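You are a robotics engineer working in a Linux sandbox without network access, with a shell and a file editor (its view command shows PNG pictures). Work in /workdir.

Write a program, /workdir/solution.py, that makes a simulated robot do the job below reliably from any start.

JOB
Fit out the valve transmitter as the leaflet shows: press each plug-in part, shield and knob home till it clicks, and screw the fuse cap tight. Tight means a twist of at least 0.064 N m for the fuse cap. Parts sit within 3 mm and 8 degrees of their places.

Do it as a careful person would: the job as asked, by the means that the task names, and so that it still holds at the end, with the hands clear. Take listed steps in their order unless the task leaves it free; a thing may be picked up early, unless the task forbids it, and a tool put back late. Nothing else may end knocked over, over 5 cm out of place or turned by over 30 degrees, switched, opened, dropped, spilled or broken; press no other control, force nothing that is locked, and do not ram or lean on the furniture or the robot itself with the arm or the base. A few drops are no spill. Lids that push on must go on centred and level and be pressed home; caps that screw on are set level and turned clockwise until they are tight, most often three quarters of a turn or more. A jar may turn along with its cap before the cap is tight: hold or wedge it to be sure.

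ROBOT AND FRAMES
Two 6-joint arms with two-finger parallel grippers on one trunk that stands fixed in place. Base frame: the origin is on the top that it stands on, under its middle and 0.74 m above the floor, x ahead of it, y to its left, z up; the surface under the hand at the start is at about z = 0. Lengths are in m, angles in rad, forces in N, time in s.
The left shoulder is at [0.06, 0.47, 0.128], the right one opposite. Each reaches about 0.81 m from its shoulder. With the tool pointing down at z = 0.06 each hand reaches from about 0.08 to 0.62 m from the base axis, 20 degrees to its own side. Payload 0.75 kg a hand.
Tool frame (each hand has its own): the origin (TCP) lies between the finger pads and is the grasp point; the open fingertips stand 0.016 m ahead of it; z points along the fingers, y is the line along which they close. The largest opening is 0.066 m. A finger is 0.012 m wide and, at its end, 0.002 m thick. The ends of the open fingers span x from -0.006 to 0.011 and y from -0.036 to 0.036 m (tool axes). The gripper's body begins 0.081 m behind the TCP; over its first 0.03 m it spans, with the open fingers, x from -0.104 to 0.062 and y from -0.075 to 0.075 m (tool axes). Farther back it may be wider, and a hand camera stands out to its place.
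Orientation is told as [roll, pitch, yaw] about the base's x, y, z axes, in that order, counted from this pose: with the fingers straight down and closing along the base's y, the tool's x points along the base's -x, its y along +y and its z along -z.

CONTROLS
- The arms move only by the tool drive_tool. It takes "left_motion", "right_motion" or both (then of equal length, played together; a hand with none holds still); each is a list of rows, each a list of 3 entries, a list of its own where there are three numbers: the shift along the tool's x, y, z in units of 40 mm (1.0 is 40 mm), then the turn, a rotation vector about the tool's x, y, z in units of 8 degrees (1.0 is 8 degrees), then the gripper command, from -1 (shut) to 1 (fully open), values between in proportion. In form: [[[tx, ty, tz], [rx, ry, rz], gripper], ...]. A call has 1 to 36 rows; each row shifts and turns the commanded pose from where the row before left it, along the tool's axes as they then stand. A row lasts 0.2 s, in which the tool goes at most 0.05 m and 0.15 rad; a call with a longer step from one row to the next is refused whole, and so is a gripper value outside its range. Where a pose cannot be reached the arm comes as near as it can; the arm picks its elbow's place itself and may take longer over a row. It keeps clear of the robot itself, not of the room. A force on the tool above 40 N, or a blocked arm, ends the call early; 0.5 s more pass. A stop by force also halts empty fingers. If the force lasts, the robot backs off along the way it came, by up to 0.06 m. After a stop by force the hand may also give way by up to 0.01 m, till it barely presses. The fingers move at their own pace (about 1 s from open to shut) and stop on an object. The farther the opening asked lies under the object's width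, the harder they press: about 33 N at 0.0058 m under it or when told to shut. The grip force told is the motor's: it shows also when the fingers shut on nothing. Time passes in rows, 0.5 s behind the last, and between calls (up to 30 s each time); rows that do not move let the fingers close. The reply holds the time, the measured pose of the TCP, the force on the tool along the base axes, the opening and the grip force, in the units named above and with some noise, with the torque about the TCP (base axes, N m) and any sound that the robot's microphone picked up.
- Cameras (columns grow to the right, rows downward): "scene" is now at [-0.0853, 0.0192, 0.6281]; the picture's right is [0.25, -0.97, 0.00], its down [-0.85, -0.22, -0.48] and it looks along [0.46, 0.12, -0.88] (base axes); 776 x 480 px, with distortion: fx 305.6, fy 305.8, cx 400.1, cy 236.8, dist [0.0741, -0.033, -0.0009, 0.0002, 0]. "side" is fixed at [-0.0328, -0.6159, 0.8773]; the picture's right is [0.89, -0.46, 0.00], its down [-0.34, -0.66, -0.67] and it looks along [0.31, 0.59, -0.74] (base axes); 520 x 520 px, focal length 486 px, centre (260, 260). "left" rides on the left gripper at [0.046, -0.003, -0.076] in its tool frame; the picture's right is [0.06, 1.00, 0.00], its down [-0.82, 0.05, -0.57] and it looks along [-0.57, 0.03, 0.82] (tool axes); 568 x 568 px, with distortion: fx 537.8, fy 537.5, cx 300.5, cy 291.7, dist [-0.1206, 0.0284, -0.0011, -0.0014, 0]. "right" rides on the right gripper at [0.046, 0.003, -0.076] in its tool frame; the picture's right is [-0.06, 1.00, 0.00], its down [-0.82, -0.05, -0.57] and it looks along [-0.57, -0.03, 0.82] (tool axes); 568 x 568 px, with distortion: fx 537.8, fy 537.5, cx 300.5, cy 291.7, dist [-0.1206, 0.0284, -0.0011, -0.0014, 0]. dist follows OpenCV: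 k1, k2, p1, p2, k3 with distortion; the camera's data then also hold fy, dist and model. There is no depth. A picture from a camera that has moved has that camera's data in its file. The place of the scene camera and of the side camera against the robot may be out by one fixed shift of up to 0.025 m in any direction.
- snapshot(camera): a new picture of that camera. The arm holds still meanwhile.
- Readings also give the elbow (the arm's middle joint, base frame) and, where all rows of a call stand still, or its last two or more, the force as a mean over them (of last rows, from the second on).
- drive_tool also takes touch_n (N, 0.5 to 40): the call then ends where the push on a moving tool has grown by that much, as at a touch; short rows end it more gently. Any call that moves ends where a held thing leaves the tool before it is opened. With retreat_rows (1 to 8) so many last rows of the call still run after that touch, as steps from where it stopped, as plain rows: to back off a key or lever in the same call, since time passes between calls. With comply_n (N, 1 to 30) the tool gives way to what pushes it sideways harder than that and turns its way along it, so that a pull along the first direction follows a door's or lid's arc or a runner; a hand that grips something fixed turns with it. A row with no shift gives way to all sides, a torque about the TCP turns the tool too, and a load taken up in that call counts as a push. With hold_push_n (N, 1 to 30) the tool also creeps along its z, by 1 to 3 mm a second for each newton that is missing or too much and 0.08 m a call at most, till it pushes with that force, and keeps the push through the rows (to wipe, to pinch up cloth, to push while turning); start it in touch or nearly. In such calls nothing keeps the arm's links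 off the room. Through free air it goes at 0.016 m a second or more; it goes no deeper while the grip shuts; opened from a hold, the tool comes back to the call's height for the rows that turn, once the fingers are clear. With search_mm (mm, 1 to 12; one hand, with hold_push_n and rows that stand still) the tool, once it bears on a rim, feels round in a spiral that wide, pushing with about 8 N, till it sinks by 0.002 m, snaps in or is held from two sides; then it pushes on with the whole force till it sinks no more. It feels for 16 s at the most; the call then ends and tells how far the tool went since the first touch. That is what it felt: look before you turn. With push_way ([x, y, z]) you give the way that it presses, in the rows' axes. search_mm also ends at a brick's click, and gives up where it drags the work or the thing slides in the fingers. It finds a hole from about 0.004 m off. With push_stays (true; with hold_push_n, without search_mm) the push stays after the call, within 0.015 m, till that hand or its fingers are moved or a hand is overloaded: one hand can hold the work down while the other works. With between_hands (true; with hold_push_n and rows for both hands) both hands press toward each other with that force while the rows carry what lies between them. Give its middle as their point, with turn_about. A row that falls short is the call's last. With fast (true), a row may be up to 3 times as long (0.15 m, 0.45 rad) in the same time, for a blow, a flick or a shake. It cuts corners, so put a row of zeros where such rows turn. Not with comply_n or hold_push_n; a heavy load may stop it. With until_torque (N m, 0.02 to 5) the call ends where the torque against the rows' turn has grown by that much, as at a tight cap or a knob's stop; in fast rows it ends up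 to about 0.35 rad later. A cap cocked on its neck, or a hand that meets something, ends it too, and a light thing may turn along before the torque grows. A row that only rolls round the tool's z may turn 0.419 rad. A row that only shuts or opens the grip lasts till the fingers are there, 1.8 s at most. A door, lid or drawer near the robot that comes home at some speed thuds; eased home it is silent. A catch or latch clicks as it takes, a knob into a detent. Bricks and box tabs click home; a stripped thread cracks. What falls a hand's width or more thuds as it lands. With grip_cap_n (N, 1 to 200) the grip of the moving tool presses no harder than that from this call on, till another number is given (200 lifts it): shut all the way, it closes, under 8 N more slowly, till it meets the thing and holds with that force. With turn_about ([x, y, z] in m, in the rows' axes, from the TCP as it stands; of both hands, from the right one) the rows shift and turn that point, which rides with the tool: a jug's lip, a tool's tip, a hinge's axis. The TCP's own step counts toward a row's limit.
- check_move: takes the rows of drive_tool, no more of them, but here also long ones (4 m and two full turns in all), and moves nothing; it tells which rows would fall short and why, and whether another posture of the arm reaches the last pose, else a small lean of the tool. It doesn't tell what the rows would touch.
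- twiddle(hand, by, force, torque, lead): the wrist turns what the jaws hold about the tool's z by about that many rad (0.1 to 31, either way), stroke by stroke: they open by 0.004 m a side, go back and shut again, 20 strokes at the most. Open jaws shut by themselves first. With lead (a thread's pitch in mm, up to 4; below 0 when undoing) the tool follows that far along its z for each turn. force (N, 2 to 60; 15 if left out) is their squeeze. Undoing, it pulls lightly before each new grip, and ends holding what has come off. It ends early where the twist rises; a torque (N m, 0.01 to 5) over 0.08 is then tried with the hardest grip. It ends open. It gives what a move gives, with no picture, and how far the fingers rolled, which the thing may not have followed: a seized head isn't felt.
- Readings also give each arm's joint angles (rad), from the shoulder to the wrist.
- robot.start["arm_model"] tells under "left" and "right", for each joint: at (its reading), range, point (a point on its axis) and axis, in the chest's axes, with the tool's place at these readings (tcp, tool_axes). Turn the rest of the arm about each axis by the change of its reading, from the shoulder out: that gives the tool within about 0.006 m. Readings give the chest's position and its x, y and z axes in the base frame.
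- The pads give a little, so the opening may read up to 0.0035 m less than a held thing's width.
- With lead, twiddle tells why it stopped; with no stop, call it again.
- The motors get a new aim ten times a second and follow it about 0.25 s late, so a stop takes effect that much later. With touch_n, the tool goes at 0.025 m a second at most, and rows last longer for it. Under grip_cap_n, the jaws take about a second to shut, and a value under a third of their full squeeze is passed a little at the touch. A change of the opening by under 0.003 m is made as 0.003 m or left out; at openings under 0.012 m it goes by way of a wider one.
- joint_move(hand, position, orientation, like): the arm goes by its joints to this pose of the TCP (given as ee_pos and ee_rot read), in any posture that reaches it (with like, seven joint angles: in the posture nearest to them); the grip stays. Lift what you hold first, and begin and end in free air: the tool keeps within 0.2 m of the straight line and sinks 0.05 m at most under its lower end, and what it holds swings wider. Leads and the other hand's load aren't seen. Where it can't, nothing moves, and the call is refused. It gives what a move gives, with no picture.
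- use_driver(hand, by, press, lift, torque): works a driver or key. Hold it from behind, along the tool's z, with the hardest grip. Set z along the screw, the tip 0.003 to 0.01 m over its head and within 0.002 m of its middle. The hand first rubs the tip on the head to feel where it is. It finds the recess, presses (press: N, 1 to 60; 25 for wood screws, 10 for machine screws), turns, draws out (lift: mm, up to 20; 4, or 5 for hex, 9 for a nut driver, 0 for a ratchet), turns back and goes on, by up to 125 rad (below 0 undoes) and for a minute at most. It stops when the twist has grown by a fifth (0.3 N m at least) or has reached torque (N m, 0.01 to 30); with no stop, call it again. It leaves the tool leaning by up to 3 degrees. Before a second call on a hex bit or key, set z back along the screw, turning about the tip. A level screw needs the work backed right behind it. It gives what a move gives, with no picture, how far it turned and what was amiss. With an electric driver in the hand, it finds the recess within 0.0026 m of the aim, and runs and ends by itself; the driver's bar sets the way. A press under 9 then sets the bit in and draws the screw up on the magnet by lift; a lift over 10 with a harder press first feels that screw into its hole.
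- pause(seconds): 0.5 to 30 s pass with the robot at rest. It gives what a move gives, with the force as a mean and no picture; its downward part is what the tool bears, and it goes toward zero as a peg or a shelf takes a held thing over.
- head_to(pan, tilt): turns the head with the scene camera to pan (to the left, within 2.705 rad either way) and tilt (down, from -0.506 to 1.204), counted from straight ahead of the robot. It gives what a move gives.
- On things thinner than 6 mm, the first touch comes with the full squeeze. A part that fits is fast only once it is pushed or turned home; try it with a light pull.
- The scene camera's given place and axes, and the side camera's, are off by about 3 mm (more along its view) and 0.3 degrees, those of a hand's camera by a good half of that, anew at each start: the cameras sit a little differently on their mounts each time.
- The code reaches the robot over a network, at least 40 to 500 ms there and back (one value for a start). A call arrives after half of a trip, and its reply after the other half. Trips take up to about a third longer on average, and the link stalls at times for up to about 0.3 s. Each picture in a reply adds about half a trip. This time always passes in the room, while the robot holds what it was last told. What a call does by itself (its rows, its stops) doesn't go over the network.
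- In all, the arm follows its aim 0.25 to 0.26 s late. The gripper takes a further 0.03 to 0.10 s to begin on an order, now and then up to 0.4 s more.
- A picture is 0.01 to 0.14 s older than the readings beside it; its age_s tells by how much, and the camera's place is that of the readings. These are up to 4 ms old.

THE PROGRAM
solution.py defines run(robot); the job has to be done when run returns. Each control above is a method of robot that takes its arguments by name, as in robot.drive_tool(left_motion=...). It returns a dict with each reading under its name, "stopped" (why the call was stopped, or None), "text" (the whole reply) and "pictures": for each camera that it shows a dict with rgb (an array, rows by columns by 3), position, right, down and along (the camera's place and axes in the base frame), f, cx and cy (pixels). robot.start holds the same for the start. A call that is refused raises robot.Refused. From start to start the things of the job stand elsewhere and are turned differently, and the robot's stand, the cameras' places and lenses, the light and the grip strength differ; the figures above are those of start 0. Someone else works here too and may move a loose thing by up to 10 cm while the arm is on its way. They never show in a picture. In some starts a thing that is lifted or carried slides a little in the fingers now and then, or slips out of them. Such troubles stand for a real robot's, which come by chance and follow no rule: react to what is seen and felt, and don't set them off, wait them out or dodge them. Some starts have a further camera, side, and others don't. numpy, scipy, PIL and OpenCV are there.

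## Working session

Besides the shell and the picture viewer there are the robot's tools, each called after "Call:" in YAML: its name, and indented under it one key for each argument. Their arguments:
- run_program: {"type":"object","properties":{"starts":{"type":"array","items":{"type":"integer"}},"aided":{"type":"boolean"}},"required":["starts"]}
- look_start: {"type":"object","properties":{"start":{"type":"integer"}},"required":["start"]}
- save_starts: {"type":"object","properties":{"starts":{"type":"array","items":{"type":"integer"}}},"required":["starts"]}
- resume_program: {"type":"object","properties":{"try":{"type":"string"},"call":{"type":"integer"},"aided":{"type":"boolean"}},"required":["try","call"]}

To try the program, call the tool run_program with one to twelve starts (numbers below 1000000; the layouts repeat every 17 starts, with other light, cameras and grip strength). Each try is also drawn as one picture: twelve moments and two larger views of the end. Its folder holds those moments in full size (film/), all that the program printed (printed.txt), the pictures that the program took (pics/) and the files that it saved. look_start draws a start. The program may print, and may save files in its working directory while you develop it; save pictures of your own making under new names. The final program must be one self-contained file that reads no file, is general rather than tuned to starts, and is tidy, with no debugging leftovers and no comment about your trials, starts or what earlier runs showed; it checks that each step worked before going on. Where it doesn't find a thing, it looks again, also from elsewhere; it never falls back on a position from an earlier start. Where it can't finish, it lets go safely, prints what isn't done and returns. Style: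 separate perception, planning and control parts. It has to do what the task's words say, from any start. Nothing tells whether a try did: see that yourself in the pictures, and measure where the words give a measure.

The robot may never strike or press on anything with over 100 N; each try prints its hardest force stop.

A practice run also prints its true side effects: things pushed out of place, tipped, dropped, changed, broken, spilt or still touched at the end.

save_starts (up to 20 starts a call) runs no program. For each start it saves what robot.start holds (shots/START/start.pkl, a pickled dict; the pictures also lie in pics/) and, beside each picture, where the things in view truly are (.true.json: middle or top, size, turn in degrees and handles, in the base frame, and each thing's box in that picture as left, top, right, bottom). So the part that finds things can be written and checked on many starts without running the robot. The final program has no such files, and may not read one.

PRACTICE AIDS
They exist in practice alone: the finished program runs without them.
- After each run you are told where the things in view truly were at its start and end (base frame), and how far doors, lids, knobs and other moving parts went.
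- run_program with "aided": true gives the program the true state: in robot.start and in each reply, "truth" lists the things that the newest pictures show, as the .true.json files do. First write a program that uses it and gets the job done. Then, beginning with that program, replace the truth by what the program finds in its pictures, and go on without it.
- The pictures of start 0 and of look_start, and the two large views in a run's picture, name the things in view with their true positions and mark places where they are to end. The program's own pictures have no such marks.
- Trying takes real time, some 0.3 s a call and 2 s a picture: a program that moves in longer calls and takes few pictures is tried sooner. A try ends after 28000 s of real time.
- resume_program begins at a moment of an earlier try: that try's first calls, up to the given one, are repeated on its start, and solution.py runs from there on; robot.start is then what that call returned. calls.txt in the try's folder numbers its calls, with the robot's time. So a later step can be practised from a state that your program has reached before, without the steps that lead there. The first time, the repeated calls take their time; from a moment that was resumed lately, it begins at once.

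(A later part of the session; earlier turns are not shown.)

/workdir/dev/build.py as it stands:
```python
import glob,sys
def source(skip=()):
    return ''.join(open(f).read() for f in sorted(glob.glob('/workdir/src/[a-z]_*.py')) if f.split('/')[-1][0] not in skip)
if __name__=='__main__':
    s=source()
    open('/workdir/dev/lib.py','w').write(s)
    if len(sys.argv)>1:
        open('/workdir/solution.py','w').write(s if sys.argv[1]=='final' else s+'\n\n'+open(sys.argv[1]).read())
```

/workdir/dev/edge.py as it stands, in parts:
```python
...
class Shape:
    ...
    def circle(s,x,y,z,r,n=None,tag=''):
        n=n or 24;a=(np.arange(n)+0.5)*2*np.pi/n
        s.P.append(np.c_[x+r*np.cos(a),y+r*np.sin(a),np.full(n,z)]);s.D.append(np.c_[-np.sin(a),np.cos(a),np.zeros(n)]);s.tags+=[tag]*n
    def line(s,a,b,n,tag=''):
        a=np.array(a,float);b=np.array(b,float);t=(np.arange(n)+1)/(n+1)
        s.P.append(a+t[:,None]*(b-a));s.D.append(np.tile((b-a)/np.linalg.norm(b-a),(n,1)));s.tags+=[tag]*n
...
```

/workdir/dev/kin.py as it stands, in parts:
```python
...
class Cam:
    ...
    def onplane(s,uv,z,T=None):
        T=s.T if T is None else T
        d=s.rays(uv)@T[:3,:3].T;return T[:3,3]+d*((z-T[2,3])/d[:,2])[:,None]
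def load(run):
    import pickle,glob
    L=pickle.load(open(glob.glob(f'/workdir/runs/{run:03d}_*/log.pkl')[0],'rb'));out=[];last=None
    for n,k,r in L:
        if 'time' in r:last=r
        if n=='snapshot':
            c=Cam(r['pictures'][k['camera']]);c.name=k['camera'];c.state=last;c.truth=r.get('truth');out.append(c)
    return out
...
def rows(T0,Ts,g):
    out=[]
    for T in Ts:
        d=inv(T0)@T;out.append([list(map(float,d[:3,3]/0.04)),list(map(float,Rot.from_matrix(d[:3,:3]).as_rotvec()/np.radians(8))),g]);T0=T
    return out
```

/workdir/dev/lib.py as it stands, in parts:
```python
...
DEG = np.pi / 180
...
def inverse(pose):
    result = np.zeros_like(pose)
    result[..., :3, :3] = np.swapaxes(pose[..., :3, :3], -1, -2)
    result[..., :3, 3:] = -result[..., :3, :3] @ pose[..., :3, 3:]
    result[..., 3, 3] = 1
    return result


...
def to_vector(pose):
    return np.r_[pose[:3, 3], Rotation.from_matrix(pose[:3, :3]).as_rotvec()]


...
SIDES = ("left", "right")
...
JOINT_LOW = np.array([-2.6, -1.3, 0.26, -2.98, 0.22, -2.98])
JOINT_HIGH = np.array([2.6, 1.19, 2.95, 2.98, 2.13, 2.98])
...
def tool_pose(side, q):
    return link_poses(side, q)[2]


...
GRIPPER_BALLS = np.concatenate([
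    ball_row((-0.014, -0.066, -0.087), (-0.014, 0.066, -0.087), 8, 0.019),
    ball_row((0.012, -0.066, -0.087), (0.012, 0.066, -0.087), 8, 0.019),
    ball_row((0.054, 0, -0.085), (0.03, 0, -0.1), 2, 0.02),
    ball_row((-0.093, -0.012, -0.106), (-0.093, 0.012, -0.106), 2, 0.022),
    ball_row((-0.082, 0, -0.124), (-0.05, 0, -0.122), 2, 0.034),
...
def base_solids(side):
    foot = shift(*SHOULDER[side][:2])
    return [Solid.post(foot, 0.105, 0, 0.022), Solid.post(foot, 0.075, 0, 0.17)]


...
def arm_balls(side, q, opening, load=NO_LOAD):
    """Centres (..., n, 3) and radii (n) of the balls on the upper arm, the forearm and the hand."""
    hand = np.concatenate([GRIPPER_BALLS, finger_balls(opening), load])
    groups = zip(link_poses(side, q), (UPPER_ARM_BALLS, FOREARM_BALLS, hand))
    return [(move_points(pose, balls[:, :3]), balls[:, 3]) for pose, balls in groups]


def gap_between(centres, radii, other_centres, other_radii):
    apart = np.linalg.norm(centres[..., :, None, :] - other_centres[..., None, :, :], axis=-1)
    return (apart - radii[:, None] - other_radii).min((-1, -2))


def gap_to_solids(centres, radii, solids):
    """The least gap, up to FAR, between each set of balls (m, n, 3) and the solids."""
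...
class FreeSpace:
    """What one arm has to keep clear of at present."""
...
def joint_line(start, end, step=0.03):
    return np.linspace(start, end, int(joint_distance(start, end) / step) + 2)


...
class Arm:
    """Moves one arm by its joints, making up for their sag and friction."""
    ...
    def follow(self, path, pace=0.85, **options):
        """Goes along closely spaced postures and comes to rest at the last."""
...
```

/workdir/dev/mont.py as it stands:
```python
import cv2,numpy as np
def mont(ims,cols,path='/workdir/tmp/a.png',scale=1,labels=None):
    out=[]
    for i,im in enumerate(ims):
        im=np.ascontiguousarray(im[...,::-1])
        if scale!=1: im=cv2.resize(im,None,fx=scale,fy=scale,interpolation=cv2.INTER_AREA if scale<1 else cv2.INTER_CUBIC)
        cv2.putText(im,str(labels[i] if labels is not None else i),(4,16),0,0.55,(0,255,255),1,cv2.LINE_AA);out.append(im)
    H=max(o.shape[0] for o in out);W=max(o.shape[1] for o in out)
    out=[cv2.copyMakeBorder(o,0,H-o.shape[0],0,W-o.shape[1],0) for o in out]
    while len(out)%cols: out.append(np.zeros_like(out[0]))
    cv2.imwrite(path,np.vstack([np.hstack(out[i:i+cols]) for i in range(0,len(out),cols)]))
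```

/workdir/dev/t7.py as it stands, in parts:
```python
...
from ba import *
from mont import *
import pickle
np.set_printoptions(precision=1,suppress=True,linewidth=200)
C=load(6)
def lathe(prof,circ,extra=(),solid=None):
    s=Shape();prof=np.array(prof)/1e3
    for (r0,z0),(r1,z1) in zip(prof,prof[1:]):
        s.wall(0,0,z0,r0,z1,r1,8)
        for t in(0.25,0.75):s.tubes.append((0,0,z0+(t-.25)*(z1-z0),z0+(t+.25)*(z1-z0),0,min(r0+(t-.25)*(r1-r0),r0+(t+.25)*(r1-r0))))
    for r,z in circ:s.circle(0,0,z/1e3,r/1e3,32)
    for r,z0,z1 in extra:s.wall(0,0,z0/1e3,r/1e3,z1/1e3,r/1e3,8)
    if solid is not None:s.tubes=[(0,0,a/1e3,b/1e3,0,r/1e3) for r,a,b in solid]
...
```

```bash
cd /workdir/dev; cat > /tmp/x.py <<'E'
import sys;sys.path.insert(0,'/workdir/dev')
from lib import *
import pickle,glob
np.set_printoptions(precision=1,suppress=True,linewidth=200)
D=pickle.load(open(glob.glob('/workdir/runs/010_*/D.pkl')[0],'rb'))
for s,path,e,e2,r in D:
    g=path[-1];d=to_vector(inverse(tool_pose(s,g))@tool_pose(s,g+e));R=tool_pose(s,g)[:3,:3]
    print(s[0],'pos',R@d[:3]*1e3,'rot(tool)',d[3:]*1e3,'e',e*1e3,'q',g)
s,path,e,e2,r=D[8];q=path[-1]+e
print(tool_pose(s,q)[:3].round(3)*100)
for (c,rad),n in zip(arm_balls(s,q,0.066),'ufh'):
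    d=np.hypot(c[:,0],c[:,1])-rad;i=d.argmin();print(n,i,c[i]*1000,d[i]*1000)
r=pickle.load(open('/workdir/shots/1/start.pkl','rb'))
from kin import Cam
for k in('scene','side'):
    c=Cam(r['pictures'][k]);print(c.T[:3,3]*100)
c=Cam(r['pictures']['side']);print(c.onplane([((1336-931)/1.1,252/1.1)],0.005)*1000)
for z in(.3,.4,.5,.6):print(z,c.onplane([((1500-931)/1.1,175/1.1)],z)*1000)
c=Cam(r['pictures']['scene']);print(c.onplane([(483/1.2,520/1.2),(438/1.2,520/1.2),(483/1.2,472/1.2)],0.005)*1000)
E
python /tmp/x.py
```

```text
l pos [ 0.5  1.4 -0.2] rot(tool) [-1.9 -0.4  1. ] e [ 3.3  0.4  0.4  1.4 -1.2  4.3] q [-0.2 -0.1  1.5  0.   1.6  0. ]
r pos [-1.1 -1.5 -0.4] rot(tool) [ 2.5 -1.  -1.7] e [ 0.1 -8.  11.3  1.  -5.8 -1. ] q [ 1.1  0.1  1.5 -0.2  1.5 -1.6]
r pos [-0.1 -1.2  1.1] rot(tool) [ 3.9 -2.  -3.5] e [-1.9 -5.3 -1.8 -2.8  3.6 -1. ] q [ 0.9 -0.9  2.3  0.5  1.3 -0.5]
r pos [ 0.3 -1.3  0.6] rot(tool) [ 3.8 -3.3 -2.8] e [-8.7 -8.3  1.6  4.3  5.7 -7.5] q [ 1.  -1.2  2.7  0.7  0.6 -0.9]
r pos [ 0.9  0.9 -2.7] rot(tool) [ 8.8 -5.1 -1.8] e [-0.9 10.6 -2.3  5.   0.5 -1.3] q [ 0.3 -0.4  2.1 -0.4  1.2  2.7]
r pos [ 0.3  0.1 -1.2] rot(tool) [ 1.7 -1.5 -4.5] e [ 0.2  0.3  3.  -0.4 -5.2 -3.8] q [ 0.6  0.2  1.4 -0.2  2.1 -0.4]
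r pos [-0.   0.6  0.9] rot(tool) [-1.7 10.8 -8.6] e [ 13.  -10.9  -3.5 -10.2 -12.   12.8] q [-1.  -0.9  2.6  1.1  1.3 -2.6]
r pos [-0.9  0.7 -2.4] rot(tool) [6.5 7.1 2.1] e [-2.7  4.6  1.8  1.9  6.9 -3.8] q [-0.4 -0.3  2.5  1.   0.4  0.2]
r pos [ 60.9 -30.8  36. ] rot(tool) [-29.9 -24.9 183.7] e [-132.3 -127.6  103.6   69.5  -65.1   65.3] q [ 1.5  0.8  0.5 -0.6  1.6 -0.3]
r pos [139.4 469.5   5.5] rot(tool) [ 494.4 -211.4 2087.3] e [ -219.6  1485.8 -1696.6   -24.6  -373.8  1821.6] q [ 1.6 -0.8  2.3 -0.5  1.9 -2.1]
r pos [-0.  -0.1  1. ] rot(tool) [-1.   1.  -3.9] e [ 0.   1.1 -5.2 -0.7  5.3 -3.4] q [-0.2  0.2  1.3  0.1  1.4 -1.2]
r pos [-0.  -0.8  0.8] rot(tool) [-2.3  2.9 -1. ] e [ -8.8  -4.2  -0.2   5.7   1.9 -10.1] q [ 0.8 -0.9  2.3  0.1  1.3  2. ]
r pos [-2.5 -0.1 -2.2] rot(tool) [ 7.4 -6.6 -0.9] e [ 0.6 -5.3 10.9 -9.4 -1.9 -4.5] q [-0.3  0.4  1.4  1.   1.5  0.9]
r pos [ 0.3 -1.  -0.2] rot(tool) [-0.4 -8.1 -3.7] e [ 2.6 -1.1 -1.3 -4.9 -6.3 -1.7] q [-1.  -1.1  2.3  0.8  1.9  0.7]
r pos [-1.1 -0.8 -1.2] rot(tool) [-9.2  6.2  7.5] e [-4.4  8.6 -1.9 -4.9  7.5 -0. ] q [-1.  -0.8  2.4  0.7  1.5 -1.4]
r pos [ 0.9  0.2 -0.8] rot(tool) [-0.3  6.6 -2. ] e [ 0.4  6.9 -5.4  0.2  5.1 -1.5] q [ 0.  -0.1  1.5  0.   1.6  0. ]
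l pos [0.2 0.2 2. ] rot(tool) [-0.3 -8.8 -1.4] e [ 3.3 -5.9 -2.5 -2.4 -0.1  2.2] q [-0.5 -0.2  1.9  0.1  1.7  0.4]
l pos [-0.1  0.9  1.3] rot(tool) [-2.7 -0.1 -0.5] e [ 1.  -1.5 -3.   3.1  4.2  0.2] q [ 0.1  0.3  1.6 -0.3  2.   0.1]
l pos [-0.8 -0.8 -1.9] rot(tool) [-4.3 -2.3  2.5] e [-3.9  2.5  0.8  7.2 -0.9 -4.6] q [-0.9  0.2  1.4 -0.3  0.8 -1.2]
l pos [ 1.1  0.3 -6.4] rot(tool) [12.3 -0.6 -2.4] e [ 0.8  2.1 14.2  3.3 -3.4  3.7] q [-1.1  0.7  0.5 -0.4  1.4  2. ]
l pos [ 1.1 -1.3  1.4] rot(tool) [-2.3 -3.3 -0.4] e [-6.2  1.7 -3.9  3.  -1.1 -6.8] q [ 0.1 -0.7  2.2  0.   0.8  1.2]
l pos [-0.4 -0.1 -2.4] rot(tool) [-3.8 -5.9 -1.7] e [ 0.   2.9  1.7 -5.9  0.5  1.4] q [-0.2 -0.2  2.1  1.   0.5  2.6]
l pos [-0.8 -0.6 -3.3] rot(tool) [-6.4 -2.9 -0.5] e [-1.   5.9  2.5 -3.3 -2.3 -1.3] q [-1.1 -0.1  1.9  0.3  0.9 -2.7]
l pos [-0.2 -0.3 -2.1] rot(tool) [ 1.4  2.2 10.6] e [ 0.3  4.9  1.6 -3.6 -4.   5.9] q [-1.3  0.1  2.   0.6  2.  -0.4]
l pos [-1.2  1.6  0.5] rot(tool) [ 0.8 -2.3  1. ] e [-0.7 -7.9 10.4  2.6 -2.2  2.1] q [-0.8  0.4  1.1 -0.4  1.9 -2.1]
l pos [-1.7  0.9 -0.7] rot(tool) [ 3.1 -2.7 -2.1] e [ 1.5 -4.1  6.2  5.1 -0.6  0.9] q [ 0.1  0.2  1.8 -1.   1.7 -2.3]
l pos [ 1.1 -0.7  1.4] rot(tool) [-0.2  2.9  1. ] e [  0.5   4.7 -13.1   2.8   7.9   0.4] q [-1.2  0.6  1.  -0.1  1.5  1.7]
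l pos [0.6 0.4 0.4] rot(tool) [-4.7  3.3  0.4] e [ 1.7 -1.7  1.3  0.2 -5.4  2. ] q [-0.1 -0.5  2.1  0.1  1.2  2. ]
l pos [-1.5  0.4 -0. ] rot(tool) [-3.3  4.1  0.5] e [-2.  -1.   0.4 -1.9  6.5 -0.2] q [-0.9  0.1  1.6  0.6  1.3 -1. ]
l pos [-0.5  1.3 -2. ] rot(tool) [10.3 -1.9  0.6] e [ 0.2  2.8  0.4  4.8  6.2 -0.6] q [-0.7  0.1  1.6 -0.3  1.1  2.2]
l pos [-2.2 -1.8  0.9] rot(tool) [ 0.4 -0.4  3. ] e [-5.3 -7.2  5.   0.3  1.8 -2.3] q [ 0.  -0.1  1.5  0.   1.6  0. ]
[[ -3.8 -82.9  55.8  29.3]
 [-98.2  13.4  13.2   6.7]
 [-18.4 -54.3 -81.9  24.5]]
u 4 [ 103.1 -288.7  350.2] 254.6185925612418
f 5 [164.7 -30.1 386.4] 120.44791711832116
h 24 [198.1  44.4 384.7] 162.9983487614329
[-7.6 -0.1 63.4]
[ 26.6   9.7 118. ]
[[-13.6  -5.5   5. ]]
0.3 [[-221.3  -27.9  300. ]]
0.4 [[-165.9  -13.8  400. ]]
0.5 [[-110.6    0.3  500. ]]
0.6 [[-55.3  14.5 600. ]]
[[ 1.1 -4.4  5. ]
 [ 1.6 48.5  5. ]
 [53.7 -4.9  5. ]]
```

```bash
cd /workdir/dev; cat > x2.py <<'E'
import sys,time,pickle
def run(robot):
    arms={s:Arm(robot,s) for s in SIDES};D=[]
    rng=np.random.default_rng(1)
    for s in SIDES:
        a=arms[s];a.follow(joint_line(a.q,np.array([0.,-0.1,1.5,0,1.6,0])))
    t0=time.time()
    for s in('right','left'):
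        a=arms[s];n=0
        while n<(450 if s=='right' else 250):
            q=rng.uniform(JOINT_LOW,JOINT_HIGH);T=tool_pose(s,q)
            if T[2,2]>-0.2 or T[2,3]>0.3 or T[2,3]<0.02 or T[0,3]<0.0 or abs(T[1,3])>0.6:continue
            w=T[:3,3]-0.2*T[:3,2]
            if n%3 and np.hypot(*w[:2])>0.22:continue
            if abs(q[5])+abs(q[3])>4:continue
            path=np.linspace(a.q,q,37)[1:];rows=[];P=a.aim
            for p in tool_pose(s,path):
                st=to_vector(inverse(P)@p);P=p;rows.append([(st[:3]/.04).tolist(),(st[3:]/8/DEG).tolist(),1.0])
            try:r=robot.check_move(**{s+'_motion':rows})
            except robot.Refused as e:print(e);n+=1;continue
            D.append((s,path,r['text']));n+=1
    print(time.time()-t0)
    pickle.dump(D,open('D.pkl','wb'))
E
python build.py x2.py
```

```text
(no output)
```

Call:
run_program:
  starts: [1]

```text
start 1: the program ran to its end; ended at 187 s after 702 calls; force stops 0; side effects: none; picture: runs/011_start1/film.png
truly, at the start (base frame, m): anode cooler middle [0.155, 0.091, 0.009], turned -124.0 degrees; anode cooler middle [0.297, 0.44, 0.009], turned -73.0 degrees; cartridge fuse middle [0.255, -0.497, 0.019], turned -92.0 degrees; output valve middle [0.492, 0.13, 0.018], turned 34.0 degrees; output valve middle [0.482, 0.279, 0.018], turned 102.0 degrees; tank coil middle [0.202, 0.315, 0.015], turned 167.0 degrees; antenna relay middle [0.49, 0.058, 0.014], turned -40.0 degrees; small valve middle [0.474, -0.471, 0.01], turned 149.0 degrees; valve shield middle [0.496, -0.022, 0.016], turned -171.0 degrees; small valve middle [0.418, -0.315, 0.01], turned 175.0 degrees; valve shield middle [0.152, -0.092, 0.016], turned 117.0 degrees; small valve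 middle [0.176, -0.195, 0.01], turned 161.0 degrees; valve shield middle [0.507, -0.292, 0.016], turned 82.0 degrees; red crystal middle [0.297, -0.502, 0.005], turned 8.0 degrees; yellow crystal middle [0.189, -0.468, 0.005], turned 82.0 degrees; blue crystal middle [0.167, -0.315, 0.005], turned -92.0 degrees
truly, at the end (base frame, m): anode cooler middle [0.155, 0.091, 0.009], turned -124.0 degrees; anode cooler middle [0.297, 0.44, 0.009], turned -73.0 degrees; cartridge fuse middle [0.255, -0.497, 0.019], turned -92.0 degrees; output valve middle [0.492, 0.13, 0.018], turned 34.0 degrees; output valve middle [0.482, 0.279, 0.018], turned 102.0 degrees; tank coil middle [0.202, 0.315, 0.015], turned 167.0 degrees; antenna relay middle [0.49, 0.058, 0.014], turned -40.0 degrees; small valve middle [0.474, -0.471, 0.01], turned 149.0 degrees; valve shield middle [0.496, -0.022, 0.016], turned -171.0 degrees; small valve middle [0.418, -0.315, 0.01], turned 175.0 degrees; valve shield middle [0.152, -0.092, 0.016], turned 117.0 degrees; small valve middle [0.176, -0.195, 0.01], turned 161.0 degrees; valve shield middle [0.507, -0.292, 0.016], turned 82.0 degrees; red crystal middle [0.297, -0.502, 0.005], turned 8.0 degrees; yellow crystal middle [0.189, -0.468, 0.005], turned 82.0 degrees; blue crystal middle [0.167, -0.315, 0.005], turned -92.0 degrees
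135.62684512138367
```

```bash
cd /workdir; python - <<'E'
import pickle,glob
D=pickle.load(open(glob.glob('/workdir/runs/011_*/D.pkl')[0],'rb'))
for d in D[:9]:print(d[2][:420]);print('--')
E
```

```text
every row is in reach
--
every row is in reach
--
right hand would fall short: row 35, 36 (row 35: the arm would meet the robot's body; short by 0.021 m and 0.052 rad; no clear posture reaches the last pose from here; it does with the tool turned by [0.017, 0.244, 0.087] rad about the base axes)
--
right hand would fall short: row 19, 20, 21, 22, 23, 24, 25, 26, 27, 28, 29, 30, 31, 32, 33, 35 (row 19: the arm would meet the robot's body; short by 0.004 m and 0.0 rad; no clear posture reaches the last pose from here)
--
right hand would fall short: row 32, 33, 34, 35, 36 (row 32: the arm would meet the robot's body; short by 0.004 m and 0.0 rad; no clear posture reaches the last pose from here; it does with the tool turned by [0.07, 0.384, 0.349] rad about the base axes)
--
right hand would fall short: row 34, 35, 36 (row 34: the arm would meet the robot's body; short by 0.023 m and 0.052 rad; no clear posture reaches the last pose from here)
--
every row is in reach
--
right hand would fall short: row 28, 29, 30, 31, 32, 33, 34, 35, 36 (row 28: the arm would meet the robot's body; short by 0.012 m and 0.017 rad; no clear posture reaches the last pose from here)
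--
right hand would fall short: row 34, 35, 36 (row 34: the arm would meet the robot's body; short by 0.008 m and 0.035 rad; no clear posture reaches the last pose from here)
--
```

```bash
cd /workdir/dev; cat > /tmp/x.py <<'E'
import sys;sys.path.insert(0,'/workdir/dev')
from lib import *
import pickle,glob,re,collections
np.set_printoptions(precision=2,suppress=True,linewidth=200)
D=pickle.load(open(glob.glob('/workdir/runs/011_*/D.pkl')[0],'rb'))
good={s:[] for s in SIDES};bad={s:[] for s in SIDES};why=collections.Counter()
for s,path,t in D:
    m=re.search(r'\(row (\d+): ([^;]*);',t)
    if m:
        k=int(m.group(1))-1;why[m.group(2)]+=1;good[s]+=list(path[max(0,k-8):k]);bad[s].append(path[k])
    else:good[s]+=list(path[-10:])
print(why)
def gaps(s,q):
    u,f,h=arm_balls(s,q,0.066);o=FreeSpace(s,0,[],np.array([0.,-0.1,1.5,0,1.6,0]));n=len(GRIPPER_BALLS)
    pole=lambda c,r:(np.hypot(c[...,0],c[...,1])-r).min(1)
    wr=(f[0][:,-1:],f[1][-1:])
    return np.array([pole(*f),pole(*h),gap_to_solids(*h,base_solids(s)),gap_between(*h,*u),gap_between(h[0][:,:n-3],h[1][:n-3],*f),np.minimum(gap_between(*h,*o.other_arm),gap_between(*f,*o.other_arm))]).T
import matplotlib;matplotlib.use('Agg');import matplotlib.pyplot as plt
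fig,ax=plt.subplots(2,3,figsize=(16,10))
for i,s in enumerate(SIDES):
    G=np.array(good[s]);B=np.array(bad[s]);g=gaps(s,G);b=gaps(s,B);print(s,len(G),len(B),'min good',g.min(0)*1000,np.percentile(g,1,axis=0)*1000)
    for Q,x,c,sz in((G,g,'g',2),(B,b,'r',10)):
        T=tool_pose(s,Q);w=T[:,:3,3]-0.2*T[:,:3,2]
        ax[i,0].scatter(x[:,0],x[:,1],c=c,s=sz);ax[i,1].scatter(w[:,0],w[:,1],c=c,s=sz);ax[i,2].scatter(np.minimum(x[:,0],x[:,1]),w[:,2],c=c,s=sz)
    ax[i,0].set_xlim(-.05,.3);ax[i,0].set_ylim(-.05,.3);ax[i,2].set_xlim(-.05,.3)
    for q,x in zip(B,b):
        if min(x[:2])>0.15:print(q,x*1000)
plt.tight_layout();plt.savefig('/workdir/tmp/a.png',dpi=80)
E
python /tmp/x.py
```

```text
Counter({"the arm would meet the robot's body": 466})Traceback (most recent call last):
  File "/tmp/x.py", line 18, in <module>
    import matplotlib;matplotlib.use('Agg');import matplotlib.pyplot as plt
    ^^^^^^^^^^^^^^^^^
ModuleNotFoundError: No module named 'matplotlib'
```

```bash
cd /workdir/dev; cat >> mont.py <<'E'
def scatter(sets,xl,yl,size=500,step=0.05):
    im=np.full((size,size,3),255,'u1');f=lambda x,y:(int((x-xl[0])/(xl[1]-xl[0])*size),int(size-(y-yl[0])/(yl[1]-yl[0])*size))
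    for v in np.arange(np.ceil(xl[0]/step),xl[1]/step)*step:cv2.line(im,f(v,yl[0]),f(v,yl[1]),(200,200,200) if abs(v)>1e-9 else (0,0,0));cv2.putText(im,'%g'%round(v,4),f(v,yl[0]),0,0.3,(0,0,0))
    for v in np.arange(np.ceil(yl[0]/step),yl[1]/step)*step:cv2.line(im,f(xl[0],v),f(xl[1],v),(200,200,200) if abs(v)>1e-9 else (0,0,0));cv2.putText(im,'%g'%round(v,4),f(xl[0],v),0,0.3,(0,0,0))
    for X,Y,c,r in sets:
        for x,y in zip(X,Y):cv2.circle(im,f(x,y),r,c,-1)
    return im
E
python - <<'E'
s=open('/tmp/x.py').read();s=s[:s.index('import matplotlib')]+'''from mont import *
ims=[]
for i,s in enumerate(SIDES):
    G=np.array(good[s]);B=np.array(bad[s]);g=gaps(s,G);b=gaps(s,B);print(s,len(G),len(B),'min good',g.min(0)*1000,np.percentile(g,1,axis=0)*1000);S=[[],[],[]]
    for Q,x,c,sz in((G,g,(0,160,0),1),(B,b,(255,0,0),2)):
        T=tool_pose(s,Q);w=T[:,:3,3]-0.2*T[:,:3,2]
        S[0].append((x[:,0],x[:,1],c,sz));S[1].append((w[:,0],w[:,1],c,sz));S[2].append((np.minimum(x[:,0],x[:,1]),w[:,2],c,sz))
    ims+=[scatter(S[0],(-.05,.35),(-.05,.35)),scatter(S[1],(-.3,.5),(-.4,.4),step=.1),scatter(S[2],(-.05,.35),(0,.55))]
    print((np.minimum(b[:,0],b[:,1])>0.15).sum())
mont(ims,3)
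'''
open('/tmp/x.py','w').write(s)
E
python /tmp/x.py
```

```text
Counter({"the arm would meet the robot's body": 466})
left 2160 170 min good [115.3    8.53 -26.24   8.26 -29.15 111.27] [121.96  53.1   -8.41  53.78  -7.82 205.43]
29
right 3908 296 min good [115.24  22.7  -41.67  26.35 -31.02 135.37] [121.93  58.26  -8.01  58.45  -8.33 184.88]
56
```

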